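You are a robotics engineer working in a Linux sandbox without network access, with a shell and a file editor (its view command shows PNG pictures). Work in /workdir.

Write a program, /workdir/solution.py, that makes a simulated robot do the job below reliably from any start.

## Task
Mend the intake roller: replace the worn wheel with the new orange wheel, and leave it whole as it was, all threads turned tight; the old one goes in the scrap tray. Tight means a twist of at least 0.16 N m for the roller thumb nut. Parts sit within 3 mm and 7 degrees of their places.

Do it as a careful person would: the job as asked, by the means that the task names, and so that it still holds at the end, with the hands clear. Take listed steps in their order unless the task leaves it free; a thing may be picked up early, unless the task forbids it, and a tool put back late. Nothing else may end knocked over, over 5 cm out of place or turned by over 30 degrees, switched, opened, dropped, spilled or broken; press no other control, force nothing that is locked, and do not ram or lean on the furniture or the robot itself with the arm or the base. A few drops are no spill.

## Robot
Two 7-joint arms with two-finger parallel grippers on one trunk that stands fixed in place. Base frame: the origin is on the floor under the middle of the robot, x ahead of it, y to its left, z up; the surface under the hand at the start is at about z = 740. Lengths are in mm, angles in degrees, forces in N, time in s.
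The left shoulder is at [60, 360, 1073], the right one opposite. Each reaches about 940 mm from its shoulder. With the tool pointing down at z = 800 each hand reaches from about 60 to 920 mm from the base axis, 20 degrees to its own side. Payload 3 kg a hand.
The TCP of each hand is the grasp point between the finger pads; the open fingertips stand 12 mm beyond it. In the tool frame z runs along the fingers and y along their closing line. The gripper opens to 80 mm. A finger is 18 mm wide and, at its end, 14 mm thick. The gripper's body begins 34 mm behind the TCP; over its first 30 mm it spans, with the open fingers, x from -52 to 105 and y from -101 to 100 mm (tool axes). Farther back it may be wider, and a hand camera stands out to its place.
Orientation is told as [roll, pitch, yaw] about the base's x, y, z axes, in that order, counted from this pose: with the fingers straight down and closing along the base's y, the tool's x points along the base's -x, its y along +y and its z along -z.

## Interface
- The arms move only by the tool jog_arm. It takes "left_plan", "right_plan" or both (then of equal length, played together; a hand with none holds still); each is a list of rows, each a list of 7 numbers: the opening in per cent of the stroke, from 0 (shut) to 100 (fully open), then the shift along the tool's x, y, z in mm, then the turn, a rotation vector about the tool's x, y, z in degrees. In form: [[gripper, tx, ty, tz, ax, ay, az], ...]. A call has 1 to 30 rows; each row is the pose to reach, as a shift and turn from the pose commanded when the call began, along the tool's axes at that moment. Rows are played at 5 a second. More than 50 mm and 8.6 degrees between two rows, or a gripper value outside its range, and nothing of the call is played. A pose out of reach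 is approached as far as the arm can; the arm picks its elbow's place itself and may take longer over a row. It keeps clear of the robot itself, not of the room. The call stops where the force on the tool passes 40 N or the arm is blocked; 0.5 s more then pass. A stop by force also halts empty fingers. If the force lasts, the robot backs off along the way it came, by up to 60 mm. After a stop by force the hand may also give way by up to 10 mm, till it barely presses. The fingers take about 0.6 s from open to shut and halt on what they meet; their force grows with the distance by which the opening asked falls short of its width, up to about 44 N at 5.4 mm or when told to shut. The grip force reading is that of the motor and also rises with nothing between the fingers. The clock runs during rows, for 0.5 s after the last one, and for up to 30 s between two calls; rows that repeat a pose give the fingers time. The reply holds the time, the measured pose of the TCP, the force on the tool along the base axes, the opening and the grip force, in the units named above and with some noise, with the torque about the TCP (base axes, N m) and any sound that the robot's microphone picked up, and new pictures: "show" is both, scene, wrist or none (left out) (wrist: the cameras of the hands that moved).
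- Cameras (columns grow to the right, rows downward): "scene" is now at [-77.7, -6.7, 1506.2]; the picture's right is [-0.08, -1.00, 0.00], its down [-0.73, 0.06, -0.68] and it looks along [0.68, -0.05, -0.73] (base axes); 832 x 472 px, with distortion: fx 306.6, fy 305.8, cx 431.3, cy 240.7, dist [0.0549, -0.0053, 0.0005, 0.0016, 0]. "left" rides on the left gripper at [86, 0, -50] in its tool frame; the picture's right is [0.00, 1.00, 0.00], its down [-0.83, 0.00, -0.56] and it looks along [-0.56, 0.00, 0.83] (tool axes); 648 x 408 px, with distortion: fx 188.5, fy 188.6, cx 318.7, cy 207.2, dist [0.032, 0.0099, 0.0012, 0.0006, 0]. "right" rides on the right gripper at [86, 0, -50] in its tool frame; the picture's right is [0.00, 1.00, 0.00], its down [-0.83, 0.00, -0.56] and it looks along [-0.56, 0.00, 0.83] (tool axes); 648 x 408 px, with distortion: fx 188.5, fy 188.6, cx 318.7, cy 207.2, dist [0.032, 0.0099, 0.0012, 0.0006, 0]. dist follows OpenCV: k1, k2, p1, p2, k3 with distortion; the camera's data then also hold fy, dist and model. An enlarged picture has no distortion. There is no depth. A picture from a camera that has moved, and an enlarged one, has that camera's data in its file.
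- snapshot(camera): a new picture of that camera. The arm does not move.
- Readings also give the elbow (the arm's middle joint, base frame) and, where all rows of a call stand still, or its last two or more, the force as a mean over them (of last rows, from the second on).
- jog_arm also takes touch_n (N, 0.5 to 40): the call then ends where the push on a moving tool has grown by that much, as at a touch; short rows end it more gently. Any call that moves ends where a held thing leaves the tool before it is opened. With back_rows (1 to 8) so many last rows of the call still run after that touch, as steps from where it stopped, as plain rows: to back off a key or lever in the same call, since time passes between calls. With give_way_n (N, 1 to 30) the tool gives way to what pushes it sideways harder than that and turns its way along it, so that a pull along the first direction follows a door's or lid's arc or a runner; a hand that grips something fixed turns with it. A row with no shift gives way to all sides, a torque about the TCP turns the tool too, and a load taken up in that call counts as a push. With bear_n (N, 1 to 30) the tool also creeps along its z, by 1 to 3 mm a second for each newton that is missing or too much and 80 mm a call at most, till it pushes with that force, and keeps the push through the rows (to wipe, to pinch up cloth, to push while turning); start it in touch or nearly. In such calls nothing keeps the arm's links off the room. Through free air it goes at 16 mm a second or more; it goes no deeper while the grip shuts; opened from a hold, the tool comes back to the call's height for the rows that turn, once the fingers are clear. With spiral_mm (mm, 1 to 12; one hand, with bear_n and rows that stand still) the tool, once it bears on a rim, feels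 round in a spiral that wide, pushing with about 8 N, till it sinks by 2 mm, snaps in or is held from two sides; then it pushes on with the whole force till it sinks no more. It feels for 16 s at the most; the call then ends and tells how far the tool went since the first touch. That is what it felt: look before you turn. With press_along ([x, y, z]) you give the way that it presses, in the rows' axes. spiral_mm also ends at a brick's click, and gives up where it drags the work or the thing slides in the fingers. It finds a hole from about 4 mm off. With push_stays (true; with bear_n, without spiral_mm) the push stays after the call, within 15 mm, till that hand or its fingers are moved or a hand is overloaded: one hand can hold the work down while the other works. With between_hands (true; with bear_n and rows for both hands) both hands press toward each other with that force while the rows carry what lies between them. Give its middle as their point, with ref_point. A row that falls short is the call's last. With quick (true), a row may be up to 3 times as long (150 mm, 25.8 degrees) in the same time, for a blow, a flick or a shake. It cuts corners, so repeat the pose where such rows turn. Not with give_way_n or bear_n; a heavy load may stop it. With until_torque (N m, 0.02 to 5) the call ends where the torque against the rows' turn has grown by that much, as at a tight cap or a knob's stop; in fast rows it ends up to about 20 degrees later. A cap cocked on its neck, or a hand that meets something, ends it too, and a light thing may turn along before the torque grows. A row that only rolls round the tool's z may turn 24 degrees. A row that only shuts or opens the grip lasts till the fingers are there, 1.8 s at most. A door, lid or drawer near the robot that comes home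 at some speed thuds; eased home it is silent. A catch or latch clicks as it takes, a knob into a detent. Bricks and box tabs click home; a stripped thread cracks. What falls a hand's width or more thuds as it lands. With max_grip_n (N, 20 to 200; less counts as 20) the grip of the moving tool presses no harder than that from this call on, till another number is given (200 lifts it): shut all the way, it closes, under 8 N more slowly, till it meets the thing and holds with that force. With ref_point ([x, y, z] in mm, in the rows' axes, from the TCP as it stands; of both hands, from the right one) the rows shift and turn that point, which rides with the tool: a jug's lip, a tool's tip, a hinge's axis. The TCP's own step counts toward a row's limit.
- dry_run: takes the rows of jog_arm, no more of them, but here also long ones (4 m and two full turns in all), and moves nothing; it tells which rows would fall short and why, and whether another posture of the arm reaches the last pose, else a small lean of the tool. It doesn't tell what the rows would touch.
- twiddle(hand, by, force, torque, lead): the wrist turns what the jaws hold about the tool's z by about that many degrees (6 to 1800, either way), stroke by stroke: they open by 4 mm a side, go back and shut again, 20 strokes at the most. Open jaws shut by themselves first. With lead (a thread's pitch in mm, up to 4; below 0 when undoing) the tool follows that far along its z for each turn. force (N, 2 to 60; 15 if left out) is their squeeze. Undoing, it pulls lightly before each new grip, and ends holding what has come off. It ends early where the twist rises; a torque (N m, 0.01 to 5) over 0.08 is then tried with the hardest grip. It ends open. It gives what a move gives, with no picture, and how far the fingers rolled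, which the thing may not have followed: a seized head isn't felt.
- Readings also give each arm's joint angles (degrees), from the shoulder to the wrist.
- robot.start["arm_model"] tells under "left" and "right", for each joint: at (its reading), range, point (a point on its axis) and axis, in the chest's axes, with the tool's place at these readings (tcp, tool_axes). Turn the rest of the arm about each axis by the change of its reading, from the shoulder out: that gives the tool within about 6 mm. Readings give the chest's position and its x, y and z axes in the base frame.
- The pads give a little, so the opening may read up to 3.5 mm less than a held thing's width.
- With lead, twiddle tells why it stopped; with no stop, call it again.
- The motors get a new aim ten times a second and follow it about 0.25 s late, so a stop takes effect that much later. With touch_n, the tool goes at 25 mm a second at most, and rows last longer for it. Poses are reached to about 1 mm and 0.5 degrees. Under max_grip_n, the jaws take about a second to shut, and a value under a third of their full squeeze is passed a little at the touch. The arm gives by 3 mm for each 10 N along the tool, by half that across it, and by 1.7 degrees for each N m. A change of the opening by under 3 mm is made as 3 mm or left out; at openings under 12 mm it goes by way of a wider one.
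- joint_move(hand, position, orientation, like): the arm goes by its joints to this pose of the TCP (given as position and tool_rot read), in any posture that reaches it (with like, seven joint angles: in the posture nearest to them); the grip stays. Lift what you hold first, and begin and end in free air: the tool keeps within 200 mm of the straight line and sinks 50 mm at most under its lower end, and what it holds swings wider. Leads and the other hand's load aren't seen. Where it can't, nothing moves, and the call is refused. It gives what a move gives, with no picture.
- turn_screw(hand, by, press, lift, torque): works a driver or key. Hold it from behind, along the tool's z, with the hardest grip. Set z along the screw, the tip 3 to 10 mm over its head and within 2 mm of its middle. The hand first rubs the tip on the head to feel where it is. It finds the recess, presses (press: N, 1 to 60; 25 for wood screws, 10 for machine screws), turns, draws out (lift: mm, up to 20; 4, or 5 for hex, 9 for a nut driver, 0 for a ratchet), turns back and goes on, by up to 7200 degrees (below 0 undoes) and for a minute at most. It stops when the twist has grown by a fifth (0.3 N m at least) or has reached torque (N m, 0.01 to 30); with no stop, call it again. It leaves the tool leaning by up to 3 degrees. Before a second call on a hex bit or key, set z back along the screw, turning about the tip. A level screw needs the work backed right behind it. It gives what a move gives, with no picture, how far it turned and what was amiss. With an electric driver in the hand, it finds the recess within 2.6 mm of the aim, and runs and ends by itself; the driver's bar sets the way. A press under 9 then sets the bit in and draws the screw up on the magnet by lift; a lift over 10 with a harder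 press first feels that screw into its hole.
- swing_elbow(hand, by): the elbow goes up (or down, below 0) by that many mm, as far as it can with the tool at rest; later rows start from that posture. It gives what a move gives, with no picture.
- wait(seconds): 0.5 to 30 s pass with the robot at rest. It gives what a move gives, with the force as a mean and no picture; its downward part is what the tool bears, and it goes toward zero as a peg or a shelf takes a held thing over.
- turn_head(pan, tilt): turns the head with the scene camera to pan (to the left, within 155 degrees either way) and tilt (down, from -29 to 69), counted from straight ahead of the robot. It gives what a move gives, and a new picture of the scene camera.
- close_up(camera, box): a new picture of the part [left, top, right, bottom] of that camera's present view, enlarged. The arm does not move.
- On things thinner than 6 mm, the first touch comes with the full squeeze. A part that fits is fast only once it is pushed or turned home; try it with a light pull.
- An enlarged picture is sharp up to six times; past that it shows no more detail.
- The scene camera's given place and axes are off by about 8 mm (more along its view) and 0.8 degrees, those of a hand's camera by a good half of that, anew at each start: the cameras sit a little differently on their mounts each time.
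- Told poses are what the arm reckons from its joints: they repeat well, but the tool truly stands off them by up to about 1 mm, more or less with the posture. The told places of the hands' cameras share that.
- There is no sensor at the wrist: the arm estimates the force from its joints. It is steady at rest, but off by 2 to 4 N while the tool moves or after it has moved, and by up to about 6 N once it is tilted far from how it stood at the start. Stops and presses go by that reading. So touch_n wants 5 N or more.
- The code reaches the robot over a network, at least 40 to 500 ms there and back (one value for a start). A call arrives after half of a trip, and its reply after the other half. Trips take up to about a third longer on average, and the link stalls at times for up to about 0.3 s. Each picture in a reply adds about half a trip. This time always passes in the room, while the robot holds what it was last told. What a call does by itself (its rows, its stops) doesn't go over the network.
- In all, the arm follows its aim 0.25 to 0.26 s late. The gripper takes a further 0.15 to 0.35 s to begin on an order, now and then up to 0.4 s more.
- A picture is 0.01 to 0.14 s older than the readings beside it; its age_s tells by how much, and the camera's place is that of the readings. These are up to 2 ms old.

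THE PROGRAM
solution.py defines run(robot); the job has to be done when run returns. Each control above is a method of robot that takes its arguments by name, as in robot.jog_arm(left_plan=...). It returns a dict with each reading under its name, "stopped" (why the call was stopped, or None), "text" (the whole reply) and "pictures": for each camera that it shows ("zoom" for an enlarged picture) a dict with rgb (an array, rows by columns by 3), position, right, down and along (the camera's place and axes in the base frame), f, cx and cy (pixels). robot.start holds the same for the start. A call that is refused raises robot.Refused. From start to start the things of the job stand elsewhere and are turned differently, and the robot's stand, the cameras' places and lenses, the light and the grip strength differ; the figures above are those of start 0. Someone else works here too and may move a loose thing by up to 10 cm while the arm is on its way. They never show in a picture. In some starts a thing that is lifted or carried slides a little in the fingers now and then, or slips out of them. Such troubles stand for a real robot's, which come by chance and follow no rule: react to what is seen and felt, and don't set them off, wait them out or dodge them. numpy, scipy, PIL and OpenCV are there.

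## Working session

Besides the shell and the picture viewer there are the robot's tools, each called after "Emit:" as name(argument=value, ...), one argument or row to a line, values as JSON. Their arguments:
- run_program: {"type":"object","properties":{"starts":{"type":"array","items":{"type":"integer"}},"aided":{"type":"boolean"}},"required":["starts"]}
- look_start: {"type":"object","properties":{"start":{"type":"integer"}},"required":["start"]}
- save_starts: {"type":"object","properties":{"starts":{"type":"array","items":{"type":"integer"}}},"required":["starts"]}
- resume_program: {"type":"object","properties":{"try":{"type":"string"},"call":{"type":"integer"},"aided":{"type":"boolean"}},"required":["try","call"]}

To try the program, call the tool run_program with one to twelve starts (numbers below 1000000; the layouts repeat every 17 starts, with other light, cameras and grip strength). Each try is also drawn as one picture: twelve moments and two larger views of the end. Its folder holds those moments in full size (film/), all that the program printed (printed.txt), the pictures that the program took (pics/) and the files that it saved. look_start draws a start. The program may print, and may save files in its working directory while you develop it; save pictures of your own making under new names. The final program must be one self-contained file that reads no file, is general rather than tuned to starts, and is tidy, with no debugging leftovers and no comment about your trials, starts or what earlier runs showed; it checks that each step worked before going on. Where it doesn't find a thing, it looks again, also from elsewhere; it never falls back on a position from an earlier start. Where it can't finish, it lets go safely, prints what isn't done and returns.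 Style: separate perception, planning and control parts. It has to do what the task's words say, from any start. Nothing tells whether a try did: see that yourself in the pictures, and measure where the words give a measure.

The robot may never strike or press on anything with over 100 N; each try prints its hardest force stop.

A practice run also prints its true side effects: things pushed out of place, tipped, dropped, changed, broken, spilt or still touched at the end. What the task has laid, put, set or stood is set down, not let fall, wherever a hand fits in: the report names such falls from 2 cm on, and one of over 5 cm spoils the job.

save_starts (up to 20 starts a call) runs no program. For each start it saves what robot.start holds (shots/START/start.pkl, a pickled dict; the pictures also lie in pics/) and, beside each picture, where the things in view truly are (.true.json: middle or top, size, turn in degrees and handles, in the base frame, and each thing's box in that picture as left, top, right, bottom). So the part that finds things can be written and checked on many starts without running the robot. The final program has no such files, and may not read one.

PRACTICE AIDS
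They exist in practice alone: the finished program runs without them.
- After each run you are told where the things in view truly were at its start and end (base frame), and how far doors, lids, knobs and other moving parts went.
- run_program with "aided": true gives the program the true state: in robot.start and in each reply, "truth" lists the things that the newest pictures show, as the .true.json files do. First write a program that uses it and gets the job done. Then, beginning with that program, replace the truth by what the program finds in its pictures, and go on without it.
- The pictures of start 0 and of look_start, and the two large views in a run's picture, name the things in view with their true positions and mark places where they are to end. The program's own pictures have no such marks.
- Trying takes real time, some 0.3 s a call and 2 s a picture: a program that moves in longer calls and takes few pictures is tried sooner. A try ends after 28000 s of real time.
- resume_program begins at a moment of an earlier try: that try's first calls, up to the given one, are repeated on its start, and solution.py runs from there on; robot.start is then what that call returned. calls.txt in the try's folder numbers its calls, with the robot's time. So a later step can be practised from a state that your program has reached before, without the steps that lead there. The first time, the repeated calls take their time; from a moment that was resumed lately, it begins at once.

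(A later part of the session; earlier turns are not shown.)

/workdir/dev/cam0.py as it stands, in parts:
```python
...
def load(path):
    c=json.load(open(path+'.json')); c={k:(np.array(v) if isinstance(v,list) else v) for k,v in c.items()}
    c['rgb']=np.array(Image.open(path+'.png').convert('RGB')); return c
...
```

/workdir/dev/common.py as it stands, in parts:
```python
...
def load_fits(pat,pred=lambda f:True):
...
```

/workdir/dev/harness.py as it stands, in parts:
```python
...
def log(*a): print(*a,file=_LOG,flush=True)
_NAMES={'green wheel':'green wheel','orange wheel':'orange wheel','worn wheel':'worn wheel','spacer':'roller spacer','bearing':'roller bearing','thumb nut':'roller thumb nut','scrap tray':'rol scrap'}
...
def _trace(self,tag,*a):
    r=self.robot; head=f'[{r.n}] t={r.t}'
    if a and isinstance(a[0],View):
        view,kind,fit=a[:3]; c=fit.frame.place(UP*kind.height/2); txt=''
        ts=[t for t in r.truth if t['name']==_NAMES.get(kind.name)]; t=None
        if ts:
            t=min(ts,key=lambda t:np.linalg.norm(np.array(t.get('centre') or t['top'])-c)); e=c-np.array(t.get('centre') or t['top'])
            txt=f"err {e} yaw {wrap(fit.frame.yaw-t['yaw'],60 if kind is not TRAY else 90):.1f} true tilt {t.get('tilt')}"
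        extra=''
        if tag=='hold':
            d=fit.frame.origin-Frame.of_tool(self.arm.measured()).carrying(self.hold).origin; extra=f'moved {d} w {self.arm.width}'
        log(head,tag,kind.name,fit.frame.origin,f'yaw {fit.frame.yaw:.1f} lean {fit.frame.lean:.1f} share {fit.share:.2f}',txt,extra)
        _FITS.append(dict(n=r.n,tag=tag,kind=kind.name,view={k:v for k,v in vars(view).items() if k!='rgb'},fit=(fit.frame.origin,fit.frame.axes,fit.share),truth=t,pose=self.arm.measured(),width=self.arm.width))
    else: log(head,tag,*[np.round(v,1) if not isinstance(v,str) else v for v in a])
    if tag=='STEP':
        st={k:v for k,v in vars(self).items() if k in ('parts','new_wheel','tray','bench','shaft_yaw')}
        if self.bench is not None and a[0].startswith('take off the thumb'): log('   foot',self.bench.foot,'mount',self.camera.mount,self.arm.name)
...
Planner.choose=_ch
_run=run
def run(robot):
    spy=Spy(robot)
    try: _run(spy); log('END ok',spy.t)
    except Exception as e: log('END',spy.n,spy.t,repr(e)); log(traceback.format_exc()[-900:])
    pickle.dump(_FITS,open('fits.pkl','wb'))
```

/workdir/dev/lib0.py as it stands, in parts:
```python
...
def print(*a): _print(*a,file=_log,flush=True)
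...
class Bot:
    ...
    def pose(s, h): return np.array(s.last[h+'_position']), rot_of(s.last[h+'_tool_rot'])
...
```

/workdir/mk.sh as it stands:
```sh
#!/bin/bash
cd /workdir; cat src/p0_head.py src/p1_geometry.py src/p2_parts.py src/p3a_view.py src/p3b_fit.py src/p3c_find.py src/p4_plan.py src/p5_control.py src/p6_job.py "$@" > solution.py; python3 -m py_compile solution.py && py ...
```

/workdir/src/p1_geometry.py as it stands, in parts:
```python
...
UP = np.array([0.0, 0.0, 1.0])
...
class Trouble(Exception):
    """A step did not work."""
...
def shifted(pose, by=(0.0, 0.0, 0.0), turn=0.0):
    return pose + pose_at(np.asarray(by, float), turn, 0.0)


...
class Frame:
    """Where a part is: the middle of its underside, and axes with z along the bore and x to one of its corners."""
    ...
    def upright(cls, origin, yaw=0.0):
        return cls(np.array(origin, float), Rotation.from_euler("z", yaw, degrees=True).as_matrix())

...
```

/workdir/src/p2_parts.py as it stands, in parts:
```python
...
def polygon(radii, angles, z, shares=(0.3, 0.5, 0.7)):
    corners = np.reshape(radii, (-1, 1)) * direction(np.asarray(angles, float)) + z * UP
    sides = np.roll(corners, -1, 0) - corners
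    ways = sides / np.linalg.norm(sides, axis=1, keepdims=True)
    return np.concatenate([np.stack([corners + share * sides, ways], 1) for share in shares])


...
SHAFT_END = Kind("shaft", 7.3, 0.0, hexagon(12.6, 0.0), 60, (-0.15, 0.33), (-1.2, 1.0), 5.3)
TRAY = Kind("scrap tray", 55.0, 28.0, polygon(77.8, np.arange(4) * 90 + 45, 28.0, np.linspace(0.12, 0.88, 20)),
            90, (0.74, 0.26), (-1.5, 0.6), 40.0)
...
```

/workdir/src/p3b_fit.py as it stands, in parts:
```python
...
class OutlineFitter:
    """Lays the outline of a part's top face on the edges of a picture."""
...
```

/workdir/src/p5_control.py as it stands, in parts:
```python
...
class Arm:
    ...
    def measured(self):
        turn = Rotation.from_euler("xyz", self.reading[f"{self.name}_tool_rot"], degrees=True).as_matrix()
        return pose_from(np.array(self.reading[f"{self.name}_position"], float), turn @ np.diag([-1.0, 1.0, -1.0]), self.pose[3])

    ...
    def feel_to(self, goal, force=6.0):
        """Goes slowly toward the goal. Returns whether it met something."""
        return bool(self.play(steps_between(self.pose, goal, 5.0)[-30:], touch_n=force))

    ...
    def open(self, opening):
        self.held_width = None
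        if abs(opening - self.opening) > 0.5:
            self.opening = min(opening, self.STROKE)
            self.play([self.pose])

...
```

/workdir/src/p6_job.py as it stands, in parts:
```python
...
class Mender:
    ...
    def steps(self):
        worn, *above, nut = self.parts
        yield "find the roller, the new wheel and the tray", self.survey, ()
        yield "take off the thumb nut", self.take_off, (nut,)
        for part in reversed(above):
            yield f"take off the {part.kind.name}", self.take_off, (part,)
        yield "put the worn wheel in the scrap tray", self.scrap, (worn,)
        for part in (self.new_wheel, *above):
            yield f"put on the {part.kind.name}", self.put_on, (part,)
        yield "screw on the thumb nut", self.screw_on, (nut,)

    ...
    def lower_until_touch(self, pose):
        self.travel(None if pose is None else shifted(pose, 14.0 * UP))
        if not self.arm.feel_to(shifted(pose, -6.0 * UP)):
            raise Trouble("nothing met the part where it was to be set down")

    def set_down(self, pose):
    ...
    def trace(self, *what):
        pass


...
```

View /workdir/view/m.png

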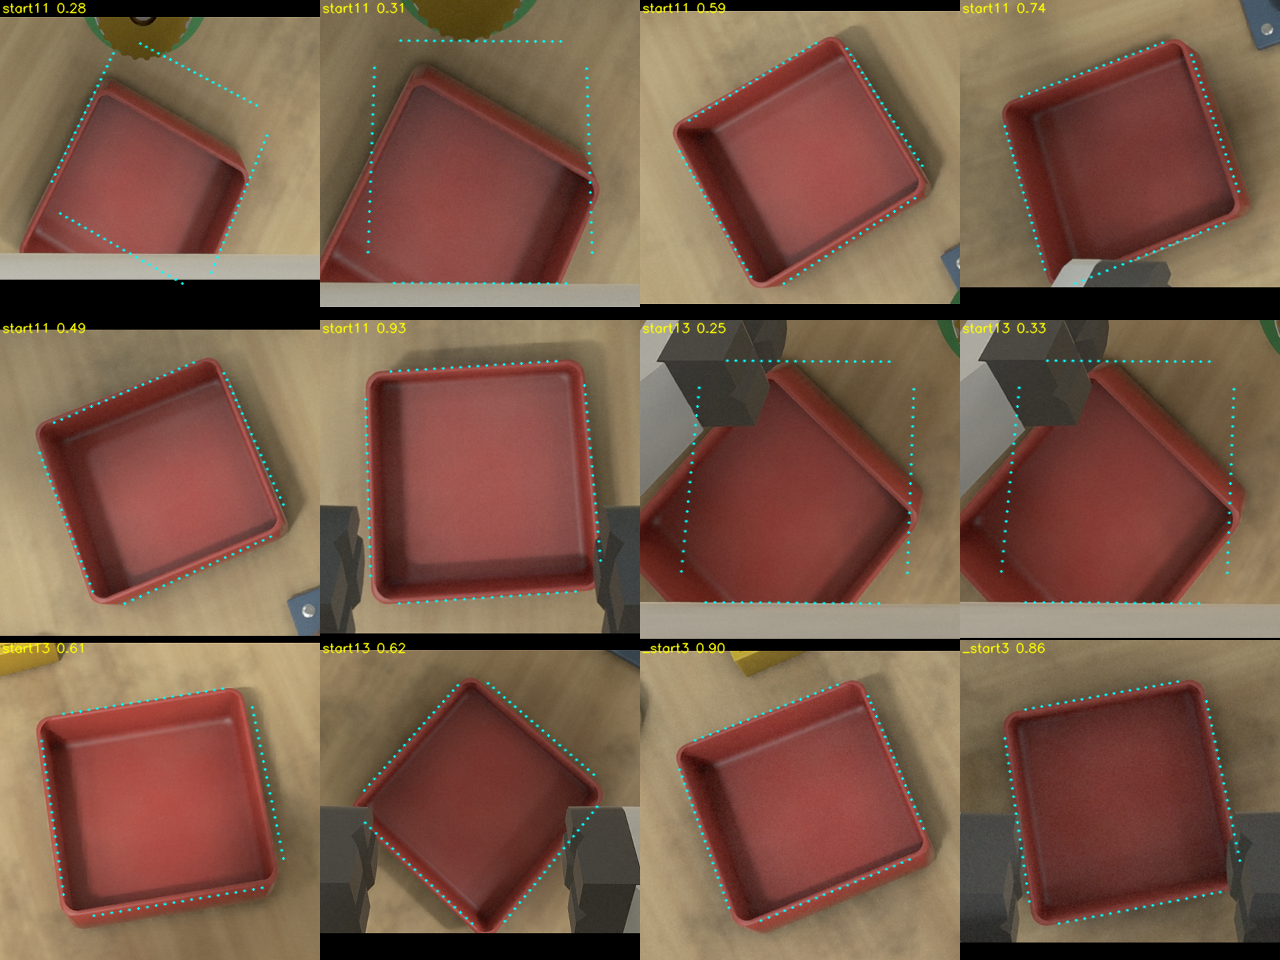

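```bash
cd /workdir && python3 - <<'E'
exec(open('/workdir/dev/common.py').read())
L=load_fits('runs/016_*',lambda f:f['kind']=='scrap tray' and f['fit'][2]>0.43)
import json
for size in (100,103,105,107,110):
    K=replace(TRAY,outline=polygon(size/np.sqrt(2),np.arange(4)*90+45,28.0,np.linspace(0.12,0.88,20)))
    res=[]
    for f in L:
        t=f['truth']; g=Frame.upright([t['top'][0]+3,t['top'][1]-3,740.5])
        fit=OutlineFitter(f['v'],K).fit(g,9.0,(5,5,1,.01,.01,5))
        res.append((fit.share,*(fit.frame.origin-[*t['top'][:2],740])))
    res=np.array(res); print(size,res[:,0].round(2),np.abs(res[:,1:3]).max().round(1),res[:,3].mean().round(1))
print(L[0]['truth'])
for f in glob.glob('shots/3/*.true.json')[:1]+glob.glob('pics/*scene*.true.json')[:1]:
    for t in json.load(open(f)) if isinstance(json.load(open(f)),list) else json.load(open(f)).get('things',[]):
        if 'scrap' in t['name']: print(t)
E
```

```text
100 [0.35 0.57 0.3  0.82 0.71 0.88 0.76 0.56 0.6  0.55 0.69 0.54 0.66 0.6  0.61] 5.9 0.1
103 [0.68 0.92 0.49 0.99 0.98 0.74 0.99 0.61 0.84 0.88 0.96 0.71 0.82 0.82 0.98] 3.1 2.5
105 [0.99 0.41 0.99 0.99 0.75 0.84 1.   0.79 0.84 0.85 0.98 0.7  0.88 0.65 0.88] 3.5 0.9
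107 [0.55 0.91 0.6  0.96 1.   0.91 1.   0.78 0.82 0.85 0.99 0.72 0.88 0.81 0.98] 2.1 -0.9
110 [0.59 0.74 0.52 0.86 0.99 0.66 0.95 0.86 0.69 0.71 0.72 0.52 0.75 0.57 0.7 ] 3.7 -0.4
{'name': 'rol scrap', 'top': [533.0, 106.0, 744.0], 'size': [104.0, 104.0], 'yaw': -88.0}
```

```bash
cd /workdir && python3 - <<'E'
p='src/p2_parts.py'; s=open(p).read()
s=s.replace("polygon(77.8,","polygon(75.0,")
open(p,'w').write(s)
p='src/p6_job.py'; s=open(p).read()
s=s.replace("""        if not self.arm.feel_to(shifted(pose, -6.0 * UP)):
            raise Trouble("nothing met the part where it was to be set down")
""","""        self.trace("lowered", self.arm.feel_to(shifted(pose, -8.0 * UP)), self.arm.measured()[2] - pose[2])
""")
open(p,'w').write(s)
p='dev/harness.py'; s=open(p).read()
s=s.replace("""    except Exception as e: log('END',spy.n,spy.t,repr(e)); log(traceback.format_exc()[-900:])
""","""    except Exception as e:
        log('END',spy.n,spy.t,repr(e)); log(' <- '.join(f'{f.name}:{f.lineno}' for f in traceback.extract_tb(e.__traceback__)[::-1]))
        m=_M[0]
        for k in range(3):
            r=spy.snapshot(camera=m.arm.name)
            log('  after',spy.t,m.held and m.held.kind.name,m.arm.measured(),[(t['centre'],t.get('tilt')) for t in r.get('truth',[]) if m.held and t['name']==_NAMES[m.held.kind.name]]); spy.wait(seconds=1.0+k)
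""").replace("_run=run\n","""_run=run
_M=[]; _init=Mender.__init__
def _i(self,robot): _M.append(self); _init(self,robot)
Mender.__init__=_i
""")
open(p,'w').write(s)
E
./mk.sh dev/harness.py
```

```text
(no output)
```

Emit:
run_program(
  starts=[0,1,2,4,6,7,8,10,12,14,15,16],
  aided=true,
)

```text
start 0: the program ran to its end; ended at 172 s after 112 calls; force stops 0; side effects: rol nut is still touched; picture: runs/017_start0/film.png
truly, at the start (base frame, mm): roller pulley middle [505.0, -30.0, 787.0], turned -90.0 degrees; green wheel middle [505.0, -30.0, 826.0], turned -90.0 degrees; orange wheel middle [581.0, -73.0, 746.0], turned -171.0 degrees; roller spacer middle [505.0, -30.0, 882.0], turned -90.0 degrees; green wheel middle [505.0, -30.0, 901.0], turned -90.0 degrees; roller spacer middle [505.0, -30.0, 920.0], turned -90.0 degrees; roller bearing middle [505.0, -30.0, 937.0], turned -90.0 degrees; roller thumb nut middle [505.0, -30.0, 950.0], turned -90.0 degrees; worn wheel middle [505.0, -30.0, 864.0], turned -90.0 degrees; rol scrap top [583.0, 95.0, 744.0], turned -88.0 degrees; relay middle [559.0, -360.0, 765.0], turned 0.0 degrees; orange breaker middle [503.0, -360.0, 764.0], turned 0.0 degrees; orange breaker middle [463.0, -360.0, 764.0], turned 0.0 degrees; green breaker middle [423.0, -360.0, 764.0], turned 0.0 degrees; breaker holder middle [455.0, -360.0, 749.0], turned 0.0 degrees; power hub leaflet middle [744.0, -560.0, 873.0], turned -90.0 degrees
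truly, at the end (base frame, mm): roller pulley middle [505.0, -30.0, 787.0], turned -90.0 degrees; green wheel middle [505.0, -30.0, 826.0], turned -90.0 degrees; orange wheel middle [581.0, -73.0, 746.0], turned -171.0 degrees; green wheel middle [505.0, -30.0, 901.0], turned -90.0 degrees; roller spacer middle [505.0, -30.0, 920.0], turned -90.0 degrees; roller bearing middle [505.0, -30.0, 937.0], turned -90.0 degrees; roller thumb nut middle [424.0, 69.0, 747.0], turned 11.0 degrees; worn wheel middle [505.0, -30.0, 864.0], turned -90.0 degrees; rol scrap top [583.0, 95.0, 744.0], turned -88.0 degrees; scrap tray middle [583.0, 95.0, 754.0], turned -88.0 degrees; shim tin middle [395.0, 275.0, 749.0], turned -102.0 degrees; fuse pack middle [505.0, 275.0, 749.0], turned -4.0 degrees; green spares carton right side middle [450.0, 357.0, 741.0], turned to 0.0 degrees (shut 90.0, open 0.0); green spares carton right front ear middle [365.0, 357.0, 741.0], turned to -0.0 degrees (shut 90.0, open 0.0); green spares carton right back ear middle [533.0, 357.0, 741.0], turned to 0.0 degrees (shut 90.0, open 0.0); green spares carton right lid wing middle [614.0, 367.0, 741.0], turned to 0.0 degrees (shut 90.0, open 0.0)
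truly, parts that move: green spares carton right side turns from 90 (shut) to 0 (open) degrees: 0 at the start, 0 to 0 on the way, 0 at the end; green spares carton right front ear turns from 90 (shut) to 0 (open) degrees: -0 at the start, -0 to -0 on the way, -0 at the end; green spares carton right back ear turns from 90 (shut) to 0 (open) degrees: 0 at the start, 0 to 0 on the way, 0 at the end; green spares carton right lid wing turns from 90 (shut) to 0 (open) degrees: 0 at the start, 0 to 0 on the way, 0 at the end

start 1: the program ran to its end; ended at 204 s after 104 calls; force stops 0; side effects: rol nut is still touched; picture: runs/017_start1/film.png
truly, at the start (base frame, mm): roller pulley middle [505.0, 70.0, 787.0], turned -90.0 degrees; green wheel middle [505.0, 70.0, 826.0], turned -90.0 degrees; orange wheel middle [582.0, -66.0, 746.0], turned -29.0 degrees; roller spacer middle [505.0, 70.0, 882.0], turned -90.0 degrees; green wheel middle [505.0, 70.0, 901.0], turned -90.0 degrees; roller spacer middle [505.0, 70.0, 920.0], turned -90.0 degrees; roller bearing middle [505.0, 70.0, 937.0], turned -90.0 degrees; roller thumb nut middle [505.0, 70.0, 950.0], turned -90.0 degrees; worn wheel middle [505.0, 70.0, 864.0], turned -90.0 degrees; rol scrap top [486.0, 199.0, 744.0], turned -65.0 degrees; relay middle [559.0, -260.0, 765.0], turned 0.0 degrees; fuse pack middle [505.0, 375.0, 749.0], turned -4.0 degrees; roller leaflet middle [780.0, 31.0, 873.0], turned -98.0 degrees; scrap tray middle [486.0, 199.0, 754.0], turned -65.0 degrees; shim tin middle [395.0, 375.0, 749.0], turned -102.0 degrees; orange breaker middle [503.0, -260.0, 764.0], turned 0.0 degrees
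truly, at the end (base frame, mm): roller pulley middle [505.0, 70.0, 787.0], turned -90.0 degrees; roller spacer middle [505.0, 70.0, 807.0], turned -90.0 degrees; green wheel middle [505.0, 70.0, 826.0], turned -90.0 degrees; roller spacer middle [505.0, 70.0, 845.0], turned -90.0 degrees; orange wheel middle [582.0, -66.0, 746.0], turned -29.0 degrees; roller spacer middle [505.0, 70.0, 882.0], turned -90.0 degrees; green wheel middle [505.0, 70.0, 901.0], turned -90.0 degrees; roller spacer middle [505.0, 70.0, 920.0], turned -90.0 degrees; roller bearing middle [505.0, 70.0, 937.0], turned -90.0 degrees; roller thumb nut middle [404.0, 10.0, 747.0], turned -8.0 degrees; worn wheel middle [505.0, 70.0, 864.0], turned -90.0 degrees; rol scrap top [486.0, 199.0, 744.0], turned -65.0 degrees; scrap tray middle [486.0, 199.0, 754.0], turned -65.0 degrees; green breaker middle [423.0, -260.0, 764.0], turned 0.0 degrees; yellow breaker middle [383.0, -260.0, 764.0], turned 0.0 degrees; breaker holder middle [455.0, -260.0, 749.0], turned 0.0 degrees
truly, parts that move: green spares carton right side turns from 90 (shut) to 0 (open) degrees: 0 at the start, 0 to 0 on the way, 0 at the end; green spares carton right back ear turns from 90 (shut) to 0 (open) degrees: 0 at the start, 0 to 0 on the way, 0 at the end

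start 2: the program ran to its end; ended at 149 s after 107 calls; force stops 0; side effects: rol nut is still touched; picture: runs/017_start2/film.png
truly, at the start (base frame, mm): roller pulley middle [705.0, -230.0, 787.0], turned -90.0 degrees; roller spacer middle [705.0, -230.0, 807.0], turned -90.0 degrees; green wheel middle [705.0, -230.0, 826.0], turned -90.0 degrees; roller spacer middle [705.0, -230.0, 845.0], turned -90.0 degrees; orange wheel middle [597.0, -240.0, 746.0], turned -46.0 degrees; roller spacer middle [705.0, -230.0, 882.0], turned -90.0 degrees; green wheel middle [705.0, -230.0, 901.0], turned -90.0 degrees; roller spacer middle [705.0, -230.0, 920.0], turned -90.0 degrees; roller bearing middle [705.0, -230.0, 937.0], turned -90.0 degrees; roller thumb nut middle [705.0, -230.0, 950.0], turned -90.0 degrees; worn wheel middle [705.0, -230.0, 864.0], turned -90.0 degrees; rol scrap top [793.0, -280.0, 744.0], turned 92.0 degrees
truly, at the end (base frame, mm): roller bearing middle [705.0, -230.0, 774.0], turned -90.0 degrees; roller pulley middle [705.0, -230.0, 787.0], turned -90.0 degrees; green wheel middle [705.0, -230.0, 826.0], turned -90.0 degrees; orange wheel middle [597.0, -240.0, 746.0], turned -46.0 degrees; green wheel middle [705.0, -230.0, 901.0], turned -90.0 degrees; roller spacer middle [705.0, -230.0, 920.0], turned -90.0 degrees; roller bearing middle [705.0, -230.0, 937.0], turned -90.0 degrees; roller thumb nut middle [645.0, -130.0, 747.0], turned 10.0 degrees; worn wheel middle [705.0, -230.0, 864.0], turned -90.0 degrees; scrap tray middle [793.0, -280.0, 754.0], turned 92.0 degrees; shim tin middle [595.0, 75.0, 749.0], turned -102.0 degrees; fuse pack middle [705.0, 75.0, 749.0], turned -4.0 degrees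; green spares carton right side middle [650.0, 157.0, 741.0], turned to 0.0 degrees (shut 90.0, open 0.0); green spares carton right front ear middle [565.0, 157.0, 741.0], turned to -0.0 degrees (shut 90.0, open 0.0); green spares carton right back ear middle [733.0, 157.0, 741.0], turned to 0.0 degrees (shut 90.0, open 0.0); green spares carton right lid wing middle [814.0, 168.0, 741.0], turned to 0.0 degrees (shut 90.0, open 0.0)
truly, parts that move: green spares carton right side turns from 90 (shut) to 0 (open) degrees: 0 at the start, 0 to 0 on the way, 0 at the end; green spares carton right front ear turns from 90 (shut) to 0 (open) degrees: -0 at the start, -0 to -0 on the way, -0 at the end; green spares carton right back ear turns from 90 (shut) to 0 (open) degrees: 0 at the start, 0 to 0 on the way, 0 at the end; green spares carton right lid wing turns from 90 (shut) to 0 (open) degrees: 0 at the start, 0 to 0 on the way, 0 at the end

start 4: the program ran to its end; ended at 197 s after 113 calls; force stops 0; side effects: rol nut is still touched; picture: runs/017_start4/film.png
truly, at the start (base frame, mm): roller pulley middle [655.0, -80.0, 787.0], turned -90.0 degrees; green wheel middle [655.0, -80.0, 826.0], turned -90.0 degrees; roller spacer middle [655.0, -80.0, 845.0], turned -90.0 degrees; orange wheel middle [768.0, -131.0, 746.0], turned 113.0 degrees; roller spacer middle [655.0, -80.0, 882.0], turned -90.0 degrees; green wheel middle [655.0, -80.0, 901.0], turned -90.0 degrees; roller spacer middle [655.0, -80.0, 920.0], turned -90.0 degrees; roller bearing middle [655.0, -80.0, 937.0], turned -90.0 degrees; roller thumb nut middle [655.0, -80.0, 950.0], turned -90.0 degrees; worn wheel middle [655.0, -80.0, 864.0], turned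 -90.0 degrees; rol scrap top [715.0, 55.0, 744.0], turned -85.0 degrees; shim tin middle [545.0, 225.0, 749.0], turned -102.0 degrees; fuse pack middle [655.0, 225.0, 749.0], turned -4.0 degrees; green spares carton right front ear middle [515.0, 307.0, 741.0], turned to -0.0 degrees (shut 90.0, open 0.0); green spares carton right side middle [600.0, 307.0, 741.0], turned to 0.0 degrees (shut 90.0, open 0.0); green spares carton right back ear middle [683.0, 307.0, 741.0], turned to 0.0 degrees (shut 90.0, open 0.0)
truly, at the end (base frame, mm): roller pulley middle [655.0, -80.0, 787.0], turned -90.0 degrees; green wheel middle [655.0, -80.0, 826.0], turned -90.0 degrees; roller spacer middle [655.0, -80.0, 845.0], turned -90.0 degrees; orange wheel middle [768.0, -131.0, 746.0], turned 113.0 degrees; roller spacer middle [655.0, -80.0, 882.0], turned -90.0 degrees; green wheel middle [655.0, -80.0, 901.0], turned -90.0 degrees; roller spacer middle [655.0, -80.0, 920.0], turned -90.0 degrees; roller bearing middle [655.0, -80.0, 937.0], turned -90.0 degrees; roller thumb nut middle [575.0, -179.0, 747.0], turned 4.0 degrees; worn wheel middle [655.0, -80.0, 864.0], turned -90.0 degrees; rol scrap top [715.0, 55.0, 744.0], turned -85.0 degrees; green breaker middle [573.0, -410.0, 764.0], turned 0.0 degrees; breaker holder middle [605.0, -410.0, 749.0], turned 0.0 degrees; orange breaker middle [613.0, -410.0, 764.0], turned 0.0 degrees; yellow breaker middle [533.0, -410.0, 764.0], turned 0.0 degrees; orange breaker middle [653.0, -410.0, 764.0], turned 0.0 degrees
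truly, parts that move: green spares carton right front ear turns from 90 (shut) to 0 (open) degrees: -0 at the start, -0 to -0 on the way, -0 at the end; green spares carton right side turns from 90 (shut) to 0 (open) degrees: 0 at the start, 0 to 0 on the way, 0 at the end; green spares carton right back ear turns from 90 (shut) to 0 (open) degrees: 0 at the start, 0 to 0 on the way, 0 at the end

start 6: the program ran to its end; ended at 166 s after 110 calls; force stops 0; side effects: rol nut is still touched; picture: runs/017_start6/film.png
truly, at the start (base frame, mm): roller pulley middle [605.0, -230.0, 787.0], turned -90.0 degrees; roller spacer middle [605.0, -230.0, 807.0], turned -90.0 degrees; green wheel middle [605.0, -230.0, 826.0], turned -90.0 degrees; roller spacer middle [605.0, -230.0, 845.0], turned -90.0 degrees; orange wheel middle [515.0, -289.0, 746.0], turned -83.0 degrees; roller spacer middle [605.0, -230.0, 882.0], turned -90.0 degrees; green wheel middle [605.0, -230.0, 901.0], turned -90.0 degrees; roller spacer middle [605.0, -230.0, 920.0], turned -90.0 degrees; roller bearing middle [605.0, -230.0, 937.0], turned -90.0 degrees; roller thumb nut middle [605.0, -230.0, 950.0], turned -90.0 degrees; worn wheel middle [605.0, -230.0, 864.0], turned -90.0 degrees; rol scrap top [573.0, -86.0, 744.0], turned -56.0 degrees; fuse pack middle [605.0, 75.0, 749.0], turned -4.0 degrees; green spares carton right back ear middle [633.0, 157.0, 741.0], turned to 0.0 degrees (shut 90.0, open 0.0); green spares carton right side middle [550.0, 157.0, 741.0], turned to 0.0 degrees (shut 90.0, open 0.0); shim tin middle [495.0, 75.0, 749.0], turned -102.0 degrees
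truly, at the end (base frame, mm): roller pulley middle [605.0, -230.0, 787.0], turned -90.0 degrees; roller spacer middle [605.0, -230.0, 807.0], turned -90.0 degrees; green wheel middle [605.0, -230.0, 826.0], turned -90.0 degrees; roller spacer middle [605.0, -230.0, 845.0], turned -90.0 degrees; orange wheel middle [515.0, -289.0, 746.0], turned -83.0 degrees; roller spacer middle [605.0, -230.0, 882.0], turned -90.0 degrees; green wheel middle [605.0, -230.0, 901.0], turned -90.0 degrees; roller spacer middle [605.0, -230.0, 920.0], turned -90.0 degrees; roller bearing middle [605.0, -230.0, 937.0], turned -90.0 degrees; roller thumb nut middle [604.0, -348.0, 747.0], turned -38.0 degrees; worn wheel middle [605.0, -230.0, 864.0], turned -90.0 degrees; rol scrap top [573.0, -86.0, 744.0], turned -56.0 degrees; orange breaker middle [603.0, -560.0, 764.0], turned 0.0 degrees; orange breaker middle [563.0, -560.0, 764.0], turned 0.0 degrees; breaker holder middle [555.0, -560.0, 749.0], turned 0.0 degrees; relay middle [659.0, -560.0, 765.0], turned 0.0 degrees
truly, parts that move: green spares carton right back ear turns from 90 (shut) to 0 (open) degrees: 0 at the start, 0 to 0 on the way, 0 at the end; green spares carton right side turns from 90 (shut) to 0 (open) degrees: 0 at the start, 0 to 0 on the way, 0 at the end

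start 7: the program ran to its end; ended at 149 s after 100 calls; force stops 0; side effects: rol nut is still touched; picture: runs/017_start7/film.png
truly, at the start (base frame, mm): roller pulley middle [655.0, -80.0, 787.0], turned -90.0 degrees; green wheel middle [655.0, -80.0, 826.0], turned -90.0 degrees; roller spacer middle [655.0, -80.0, 845.0], turned -90.0 degrees; orange wheel middle [651.0, -338.0, 746.0], turned 96.0 degrees; roller spacer middle [655.0, -80.0, 882.0], turned -90.0 degrees; green wheel middle [655.0, -80.0, 901.0], turned -90.0 degrees; roller spacer middle [655.0, -80.0, 920.0], turned -90.0 degrees; roller bearing middle [655.0, -80.0, 937.0], turned -90.0 degrees; roller thumb nut middle [655.0, -80.0, 950.0], turned -90.0 degrees; worn wheel middle [655.0, -80.0, 864.0], turned -90.0 degrees; rol scrap top [773.0, -157.0, 744.0], turned 174.0 degrees; orange breaker middle [613.0, -410.0, 764.0], turned 0.0 degrees; green breaker middle [573.0, -410.0, 764.0], turned 0.0 degrees; orange breaker middle [653.0, -410.0, 764.0], turned 0.0 degrees; yellow breaker middle [533.0, -410.0, 764.0], turned 0.0 degrees; orange breaker middle [493.0, -410.0, 764.0], turned 0.0 degrees
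truly, at the end (base frame, mm): roller pulley middle [655.0, -80.0, 787.0], turned -90.0 degrees; green wheel middle [655.0, -80.0, 826.0], turned -90.0 degrees; roller spacer middle [655.0, -80.0, 845.0], turned -90.0 degrees; orange wheel middle [651.0, -338.0, 746.0], turned 96.0 degrees; roller spacer middle [655.0, -80.0, 882.0], turned -90.0 degrees; green wheel middle [655.0, -80.0, 901.0], turned -90.0 degrees; roller spacer middle [655.0, -80.0, 920.0], turned -90.0 degrees; roller bearing middle [655.0, -80.0, 937.0], turned -90.0 degrees; roller thumb nut middle [576.0, -179.0, 747.0], turned 7.0 degrees; worn wheel middle [655.0, -80.0, 864.0], turned -90.0 degrees; rol scrap top [773.0, -157.0, 744.0], turned 174.0 degrees; scrap tray middle [773.0, -157.0, 754.0], turned 174.0 degrees; green breaker middle [573.0, -410.0, 764.0], turned 0.0 degrees; breaker holder middle [605.0, -410.0, 749.0], turned 0.0 degrees; orange breaker middle [613.0, -410.0, 764.0], turned 0.0 degrees; yellow breaker middle [533.0, -410.0, 764.0], turned 0.0 degrees

start 8: the program ran to its end; ended at 195 s after 114 calls; force stops 0; side effects: rol nut is still touched; picture: runs/017_start8/film.png
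truly, at the start (base frame, mm): roller pulley middle [705.0, -130.0, 787.0], turned -90.0 degrees; green wheel middle [705.0, -130.0, 826.0], turned -90.0 degrees; roller spacer middle [705.0, -130.0, 845.0], turned -90.0 degrees; orange wheel middle [841.0, -120.0, 746.0], turned 159.0 degrees; roller spacer middle [705.0, -130.0, 882.0], turned -90.0 degrees; green wheel middle [705.0, -130.0, 901.0], turned -90.0 degrees; roller spacer middle [705.0, -130.0, 920.0], turned -90.0 degrees; roller bearing middle [705.0, -130.0, 937.0], turned -90.0 degrees; roller thumb nut middle [705.0, -130.0, 950.0], turned -90.0 degrees; worn wheel middle [705.0, -130.0, 864.0], turned -90.0 degrees; rol scrap top [645.0, 5.0, 744.0], turned -78.0 degrees; shim tin middle [595.0, 175.0, 749.0], turned -102.0 degrees; scrap tray middle [645.0, 5.0, 754.0], turned -78.0 degrees; fuse pack middle [705.0, 175.0, 749.0], turned -4.0 degrees; green spares carton right front ear middle [565.0, 257.0, 741.0], turned to -0.0 degrees (shut 90.0, open 0.0); yellow breaker middle [583.0, -460.0, 764.0], turned 0.0 degrees
truly, at the end (base frame, mm): roller pulley middle [705.0, -130.0, 787.0], turned -90.0 degrees; green wheel middle [705.0, -130.0, 826.0], turned -90.0 degrees; roller spacer middle [705.0, -130.0, 845.0], turned -90.0 degrees; orange wheel middle [841.0, -120.0, 746.0], turned 159.0 degrees; roller spacer middle [705.0, -130.0, 882.0], turned -90.0 degrees; green wheel middle [705.0, -130.0, 901.0], turned -90.0 degrees; roller spacer middle [705.0, -130.0, 920.0], turned -90.0 degrees; roller bearing middle [705.0, -130.0, 937.0], turned -90.0 degrees; roller thumb nut middle [625.0, -229.0, 747.0], turned -69.0 degrees; worn wheel middle [705.0, -130.0, 864.0],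 turned -90.0 degrees; rol scrap top [645.0, 5.0, 744.0], turned -78.0 degrees; green breaker middle [623.0, -460.0, 764.0], turned 0.0 degrees; breaker holder middle [655.0, -460.0, 749.0], turned 0.0 degrees; orange breaker middle [663.0, -460.0, 764.0], turned 0.0 degrees; yellow breaker middle [583.0, -460.0, 764.0], turned 0.0 degrees; scrap tray middle [645.0, 5.0, 754.0], turned -78.0 degrees
truly, parts that move: green spares carton right front ear turns from 90 (shut) to 0 (open) degrees: -0 at the start, -0 to -0 on the way, -0 at the end

start 10: the program ran to its end; ended at 162 s after 99 calls; force stops 0; side effects: rol nut is still touched; picture: runs/017_start10/film.png
truly, at the start (base frame, mm): roller pulley middle [555.0, -80.0, 787.0], turned -90.0 degrees; green wheel middle [555.0, -80.0, 826.0], turned -90.0 degrees; roller spacer middle [555.0, -80.0, 845.0], turned -90.0 degrees; orange wheel middle [622.0, -190.0, 746.0], turned -151.0 degrees; roller spacer middle [555.0, -80.0, 882.0], turned -90.0 degrees; green wheel middle [555.0, -80.0, 901.0], turned -90.0 degrees; roller spacer middle [555.0, -80.0, 920.0], turned -90.0 degrees; roller bearing middle [555.0, -80.0, 937.0], turned -90.0 degrees; roller thumb nut middle [555.0, -80.0, 950.0], turned -90.0 degrees; worn wheel middle [555.0, -80.0, 864.0], turned -90.0 degrees; rol scrap top [667.0, -57.0, 744.0], turned -71.0 degrees; fuse pack middle [555.0, 225.0, 749.0], turned -4.0 degrees; green spares carton right back ear middle [583.0, 307.0, 741.0], turned to 0.0 degrees (shut 90.0, open 0.0); green spares carton right lid wing middle [664.0, 317.0, 741.0], turned to 0.0 degrees (shut 90.0, open 0.0); green spares carton right side middle [500.0, 307.0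, 741.0], turned to 0.0 degrees (shut 90.0, open 0.0); green breaker middle [473.0, -410.0, 764.0], turned 0.0 degrees
truly, at the end (base frame, mm): roller pulley middle [555.0, -80.0, 787.0], turned -90.0 degrees; green wheel middle [555.0, -80.0, 826.0], turned -90.0 degrees; roller spacer middle [555.0, -80.0, 845.0], turned -90.0 degrees; orange wheel middle [622.0, -190.0, 746.0], turned -151.0 degrees; roller spacer middle [555.0, -80.0, 882.0], turned -90.0 degrees; green wheel middle [555.0, -80.0, 901.0], turned -90.0 degrees; roller spacer middle [555.0, -80.0, 920.0], turned -90.0 degrees; roller bearing middle [555.0, -80.0, 937.0], turned -90.0 degrees; roller thumb nut middle [476.0, 20.0, 747.0], turned -4.0 degrees; worn wheel middle [555.0, -80.0, 864.0], turned -90.0 degrees; rol scrap top [667.0, -57.0, 744.0], turned -71.0 degrees; scrap tray middle [667.0, -57.0, 754.0], turned -71.0 degrees; shim tin middle [445.0, 225.0, 749.0], turned -102.0 degrees; fuse pack middle [555.0, 225.0, 749.0], turned -4.0 degrees; green spares carton right side middle [500.0, 307.0, 741.0], turned to 0.0 degrees (shut 90.0, open 0.0); green spares carton right front ear middle [415.0, 307.0, 741.0], turned to -0.0 degrees (shut 90.0, open 0.0)
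truly, parts that move: green spares carton right back ear turns from 90 (shut) to 0 (open) degrees: 0 at the start, 0 to 0 on the way, 0 at the end; green spares carton right lid wing turns from 90 (shut) to 0 (open) degrees: 0 at the start, 0 to 0 on the way, 0 at the end; green spares carton right side turns from 90 (shut) to 0 (open) degrees: 0 at the start, 0 to 0 on the way, 0 at the end; green spares carton right front ear turns from 90 (shut) to 0 (open) degrees: -0 at the start, -0 to -0 on the way, -0 at the end

start 12: the program ran to its end; ended at 185 s after 110 calls; force stops 0; side effects: rol nut is still touched; picture: runs/017_start12/film.png
truly, at the start (base frame, mm): roller pulley middle [605.0, -30.0, 787.0], turned -90.0 degrees; green wheel middle [605.0, -30.0, 826.0], turned -90.0 degrees; roller spacer middle [605.0, -30.0, 845.0], turned -90.0 degrees; orange wheel middle [508.0, -107.0, 746.0], turned -29.0 degrees; roller spacer middle [605.0, -30.0, 882.0], turned -90.0 degrees; green wheel middle [605.0, -30.0, 901.0], turned -90.0 degrees; roller spacer middle [605.0, -30.0, 920.0], turned -90.0 degrees; roller bearing middle [605.0, -30.0, 937.0], turned -90.0 degrees; roller thumb nut middle [605.0, -30.0, 950.0], turned -90.0 degrees; worn wheel middle [605.0, -30.0, 864.0], turned -90.0 degrees; rol scrap top [625.0, 156.0, 744.0], turned -70.0 degrees; yellow breaker middle [483.0, -360.0, 764.0], turned 0.0 degrees; orange breaker middle [443.0, -360.0, 764.0], turned 0.0 degrees; green breaker middle [523.0, -360.0, 764.0], turned 0.0 degrees; orange breaker middle [563.0, -360.0, 764.0], turned 0.0 degrees; orange breaker middle [603.0, -360.0, 764.0], turned 0.0 degrees
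truly, at the end (base frame, mm): roller pulley middle [605.0, -30.0, 787.0], turned -90.0 degrees; green wheel middle [605.0, -30.0, 826.0], turned -90.0 degrees; orange wheel middle [508.0, -107.0, 746.0], turned -29.0 degrees; green wheel middle [605.0, -30.0, 901.0], turned -90.0 degrees; roller spacer middle [605.0, -30.0, 920.0], turned -90.0 degrees; roller bearing middle [605.0, -30.0, 937.0], turned -90.0 degrees; roller thumb nut middle [503.0, 31.0, 747.0], turned 7.0 degrees; worn wheel middle [605.0, -30.0, 864.0], turned -90.0 degrees; rol scrap top [625.0, 156.0, 744.0], turned -70.0 degrees; scrap tray middle [625.0, 156.0, 754.0], turned -70.0 degrees; shim tin middle [495.0, 275.0, 749.0], turned -102.0 degrees; fuse pack middle [605.0, 275.0, 749.0], turned -4.0 degrees; green spares carton right front ear middle [465.0, 357.0, 741.0], turned to -0.0 degrees (shut 90.0, open 0.0); green spares carton right side middle [550.0, 357.0, 741.0], turned to 0.0 degrees (shut 90.0, open 0.0); green spares carton right back ear middle [633.0, 357.0, 741.0], turned to 0.0 degrees (shut 90.0, open 0.0); roller leaflet middle [855.0, -68.0, 873.0], turned -91.0 degrees
truly, parts that move: green spares carton right front ear turns from 90 (shut) to 0 (open) degrees: -0 at the start, -0 to -0 on the way, -0 at the end; green spares carton right side turns from 90 (shut) to 0 (open) degrees: 0 at the start, 0 to 0 on the way, 0 at the end; green spares carton right back ear turns from 90 (shut) to 0 (open) degrees: 0 at the start, 0 to 0 on the way, 0 at the end

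start 14: the program ran to its end; ended at 160 s after 104 calls; force stops 0; side effects: rol nut is still touched; picture: runs/017_start14/film.png
truly, at the start (base frame, mm): roller pulley middle [705.0, -130.0, 787.0], turned -90.0 degrees; roller spacer middle [705.0, -130.0, 807.0], turned -90.0 degrees; green wheel middle [705.0, -130.0, 826.0], turned -90.0 degrees; roller spacer middle [705.0, -130.0, 845.0], turned -90.0 degrees; orange wheel middle [794.0, -57.0, 746.0], turned 80.0 degrees; roller spacer middle [705.0, -130.0, 882.0], turned -90.0 degrees; green wheel middle [705.0, -130.0, 901.0], turned -90.0 degrees; roller spacer middle [705.0, -130.0, 920.0], turned -90.0 degrees; roller bearing middle [705.0, -130.0, 937.0], turned -90.0 degrees; roller thumb nut middle [705.0, -130.0, 950.0], turned -90.0 degrees; worn wheel middle [705.0, -130.0, 864.0], turned -90.0 degrees; rol scrap top [730.0, 80.0, 744.0], turned -96.0 degrees; shim tin middle [595.0, 175.0, 749.0], turned -102.0 degrees; green spares carton right front ear middle [565.0, 257.0, 741.0], turned to -0.0 degrees (shut 90.0, open 0.0); green spares carton right side middle [650.0, 257.0, 741.0], turned to 0.0 degrees (shut 90.0, open 0.0); fuse pack middle [705.0, 175.0, 749.0], turned -4.0 degrees
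truly, at the end (base frame, mm): roller bearing middle [705.0, -130.0, 774.0], turned -90.0 degrees; roller pulley middle [705.0, -130.0, 787.0], turned -90.0 degrees; green wheel middle [705.0, -130.0, 826.0], turned -90.0 degrees; roller spacer middle [705.0, -130.0, 845.0], turned -90.0 degrees; orange wheel middle [794.0, -57.0, 746.0], turned 80.0 degrees; roller spacer middle [705.0, -130.0, 882.0], turned -90.0 degrees; green wheel middle [705.0, -130.0, 901.0], turned -90.0 degrees; roller spacer middle [705.0, -130.0, 920.0], turned -90.0 degrees; roller bearing middle [705.0, -130.0, 937.0], turned -90.0 degrees; roller thumb nut middle [606.0, -189.0, 747.0], turned 2.0 degrees; worn wheel middle [705.0, -130.0, 864.0], turned -90.0 degrees; rol scrap top [730.0, 80.0, 744.0], turned -96.0 degrees; green breaker middle [623.0, -460.0, 764.0], turned 0.0 degrees; yellow breaker middle [583.0, -460.0, 764.0], turned 0.0 degrees; breaker holder middle [655.0, -460.0, 749.0], turned 0.0 degrees; orange breaker middle [663.0, -460.0, 764.0], turned 0.0 degrees
truly, parts that move: green spares carton right front ear turns from 90 (shut) to 0 (open) degrees: -0 at the start, -0 to -0 on the way, -0 at the end; green spares carton right side turns from 90 (shut) to 0 (open) degrees: 0 at the start, 0 to 0 on the way, 0 at the end

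start 15: the program ran to its end; ended at 179 s after 109 calls; force stops 0; side effects: rol nut is still touched; picture: runs/017_start15/film.png
truly, at the start (base frame, mm): roller pulley middle [505.0, 70.0, 787.0], turned -90.0 degrees; green wheel middle [505.0, 70.0, 826.0], turned -90.0 degrees; orange wheel middle [523.0, -63.0, 746.0], turned -145.0 degrees; roller spacer middle [505.0, 70.0, 882.0], turned -90.0 degrees; green wheel middle [505.0, 70.0, 901.0], turned -90.0 degrees; roller spacer middle [505.0, 70.0, 920.0], turned -90.0 degrees; roller bearing middle [505.0, 70.0, 937.0], turned -90.0 degrees; roller thumb nut middle [505.0, 70.0, 950.0], turned -90.0 degrees; worn wheel middle [505.0, 70.0, 864.0], turned -90.0 degrees; rol scrap top [447.0, 203.0, 744.0], turned -83.0 degrees; roller leaflet middle [788.0, 122.0, 873.0], turned -85.0 degrees; relay middle [559.0, -260.0, 765.0], turned 0.0 degrees; orange breaker middle [503.0, -260.0, 764.0], turned 0.0 degrees; orange breaker middle [463.0, -260.0, 764.0], turned 0.0 degrees; shim tin middle [395.0, 375.0, 749.0], turned -102.0 degrees; fuse pack middle [505.0, 375.0, 749.0], turned -4.0 degrees
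truly, at the end (base frame, mm): roller pulley middle [505.0, 70.0, 787.0], turned -90.0 degrees; roller spacer middle [505.0, 70.0, 807.0], turned -90.0 degrees; green wheel middle [505.0, 70.0, 826.0], turned -90.0 degrees; roller spacer middle [505.0, 70.0, 845.0], turned -90.0 degrees; orange wheel middle [523.0, -63.0, 746.0], turned -145.0 degrees; roller spacer middle [505.0, 70.0, 882.0], turned -90.0 degrees; green wheel middle [505.0, 70.0, 901.0], turned -90.0 degrees; roller spacer middle [505.0, 70.0, 920.0], turned -90.0 degrees; roller bearing middle [505.0, 70.0, 937.0], turned -90.0 degrees; roller thumb nut middle [407.0, 10.0, 747.0], turned -11.0 degrees; worn wheel middle [505.0, 70.0, 864.0], turned -90.0 degrees; rol scrap top [447.0, 203.0, 744.0], turned -83.0 degrees; scrap tray middle [447.0, 203.0, 754.0], turned -83.0 degrees; green breaker middle [423.0, -260.0, 764.0], turned 0.0 degrees; yellow breaker middle [383.0, -260.0, 764.0], turned 0.0 degrees; breaker holder middle [455.0, -260.0, 749.0], turned 0.0 degrees

start 16: the program ran to its end; ended at 173 s after 113 calls; force stops 0; side effects: rol nut is still touched; picture: runs/017_start16/film.png
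truly, at the start (base frame, mm): roller pulley middle [605.0, -30.0, 787.0], turned -90.0 degrees; green wheel middle [605.0, -30.0, 826.0], turned -90.0 degrees; orange wheel middle [699.0, -69.0, 746.0], turned 175.0 degrees; green wheel middle [605.0, -30.0, 901.0], turned -90.0 degrees; roller spacer middle [605.0, -30.0, 920.0], turned -90.0 degrees; roller bearing middle [605.0, -30.0, 937.0], turned -90.0 degrees; roller thumb nut middle [605.0, -30.0, 950.0], turned -90.0 degrees; worn wheel middle [605.0, -30.0, 864.0], turned -90.0 degrees; rol scrap top [650.0, 169.0, 744.0], turned -110.0 degrees
truly, at the end (base frame, mm): roller pulley middle [605.0, -30.0, 787.0], turned -90.0 degrees; green wheel middle [605.0, -30.0, 826.0], turned -90.0 degrees; orange wheel middle [699.0, -69.0, 746.0], turned 175.0 degrees; green wheel middle [605.0, -30.0, 901.0], turned -90.0 degrees; roller spacer middle [605.0, -30.0, 920.0], turned -90.0 degrees; roller bearing middle [605.0, -30.0, 937.0], turned -90.0 degrees; roller thumb nut middle [507.0, 50.0, 747.0], turned 52.0 degrees; worn wheel middle [605.0, -30.0, 864.0], turned -90.0 degrees; rol scrap top [650.0, 169.0, 744.0], turned -110.0 degrees; scrap tray middle [650.0, 169.0, 754.0], turned -110.0 degrees; shim tin middle [495.0, 275.0, 749.0], turned -102.0 degrees; fuse pack middle [605.0, 275.0, 749.0], turned -4.0 degrees; green spares carton right front ear middle [465.0, 357.0, 741.0], turned to -0.0 degrees (shut 90.0, open 0.0); green spares carton right side middle [550.0, 357.0, 741.0], turned to 0.0 degrees (shut 90.0, open 0.0); green spares carton right back ear middle [633.0, 357.0, 741.0], turned to 0.0 degrees (shut 90.0, open 0.0); green spares carton right lid wing middle [714.0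, 368.0, 741.0], turned to 0.0 degrees (shut 90.0, open 0.0)
truly, parts that move: green spares carton right front ear turns from 90 (shut) to 0 (open) degrees: -0 at the start, -0 to -0 on the way, -0 at the end; green spares carton right side turns from 90 (shut) to 0 (open) degrees: 0 at the start, 0 to 0 on the way, 0 at the end; green spares carton right back ear turns from 90 (shut) to 0 (open) degrees: 0 at the start, 0 to 0 on the way, 0 at the end; green spares carton right lid wing turns from 90 (shut) to 0 (open) degrees: 0 at the start, 0 to 0 on the way, 0 at the end
```

```bash
cd /workdir; grep -h -A1 "^END" runs/017_start{0,1}/log.txt | cut -c1-200; for s in 0 1 2 4 6 7 8 10 12 14 15 16; do echo -n "$s: "; grep -c "pull" runs/017_start$s/log.txt | tr '\n' ' '; grep "hold" runs/017_start$s/log.txt | cut -d' ' -f6- | cut -c30-170; done
```

```text
END 106 163.8 UFuncTypeError(<ufunc 'multiply'>, 'same_kind', dtype('float64'), dtype('bool'), 2)
_wrapit:46 <- _wrapfunc:54 <- round:3710 <- _trace:1291 <- lower_until_touch:1069 <- set_down:1073 <- take_off:1116 <- run:1253 <- run:1308
--
END 98 193.4 UFuncTypeError(<ufunc 'multiply'>, 'same_kind', dtype('float64'), dtype('bool'), 2)
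_wrapit:46 <- _wrapfunc:54 <- round:3710 <- _trace:1291 <- lower_until_touch:1069 <- set_down:1073 <- take_off:1116 <- run:1253 <- run:1308
0: 8  lean 0.5 share 0.97 err [-1.6 -2.1 -1.5] yaw -7.2 true tilt 0 moved [-1.8 -1.9 -1.7] w 24.5
1: 8  lean 1.7 share 0.89 err [ 0.5  3.  -2.8] yaw 12.0 true tilt 0 moved [ 0.7  2.9 -2.5] w 24.4
2: 8 2.0 lean 1.4 share 0.97 err [-1.3 -2.  -1.3] yaw -7.0 true tilt 0 moved [-1.3 -1.7 -1.8] w 24.4
4: 8  lean 0.5 share 0.97 err [-0.8 -0.1 -1.2] yaw -0.7 true tilt 0 moved [-1.8 -0.7 -2. ] w 24.5
6: 8 1.9 lean 0.7 share 0.97 err [-3.5 -0.3 -2. ] yaw -2.9 true tilt 0 moved [-4.3 -1.3 -2.8] w 24.3
7: 8  lean 0.3 share 0.98 err [-0.7  0.1 -1.5] yaw -3.8 true tilt 0 moved [-0.4  0.4 -1.3] w 24.6
8: 9 2.0 lean 0.9 share 0.93 err [-1.4 -0.7 -1.3] yaw 12.0 true tilt 0 moved [-1.7 -0.7 -2. ] w 24.5
10: 8  lean 0.7 share 0.97 err [-1.1 -1.6 -1.4] yaw 6.7 true tilt 0 moved [-0.7 -1.5 -1.4] w 24.7
12: 8  lean 0.3 share 0.97 err [-1.1  0.9 -1.6] yaw -4.1 true tilt 0 moved [-1.5 -0.3 -0.6] w 24.8
14: 8 1.8 lean 0.5 share 0.97 err [-0.1 -0.9 -2.2] yaw 1.2 true tilt 0 moved [-0.9 -0.1 -1.4] w 24.7
15: 8  lean 0.7 share 0.97 err [ 1.3  1.6 -3. ] yaw 13.8 true tilt 0 moved [ 1.6  2.5 -1.5] w 24.4
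16: 8  lean 1.0 share 0.96 err [-0.5 -1.  -1. ] yaw -3.4 true tilt 0 moved [-0.8 -1.4 -1.3] w 24.8
```

```bash
cd /workdir && sed -i 's/np.round(v,1) if not isinstance(v,str) else v for v in a/np.round(v,1) if isinstance(v,(float,np.ndarray)) else v for v in a/' dev/harness.py && ./mk.sh dev/harness.py
cat > dev/sum.sh <<'E'
#!/bin/bash
# compact summary of a run: dev/sum.sh 018
for d in $(ls -d /workdir/runs/$1_start* | sort -t t -k4 -n); do
  echo "== ${d##*_}: $(grep '^END' $d/log.txt | cut -c1-150) | last: $(grep STEP $d/log.txt | tail -1 | cut -d' ' -f4-)"
  grep -A1 '^END [0-9]' $d/log.txt | tail -1 | grep '<-' | cut -c1-150
  grep -h 'heard\|after\|TROUBLE\|NOTE' $d/log.txt | cut -c1-170
done
E
chmod +x dev/sum.sh
```

```text
(no output)
```

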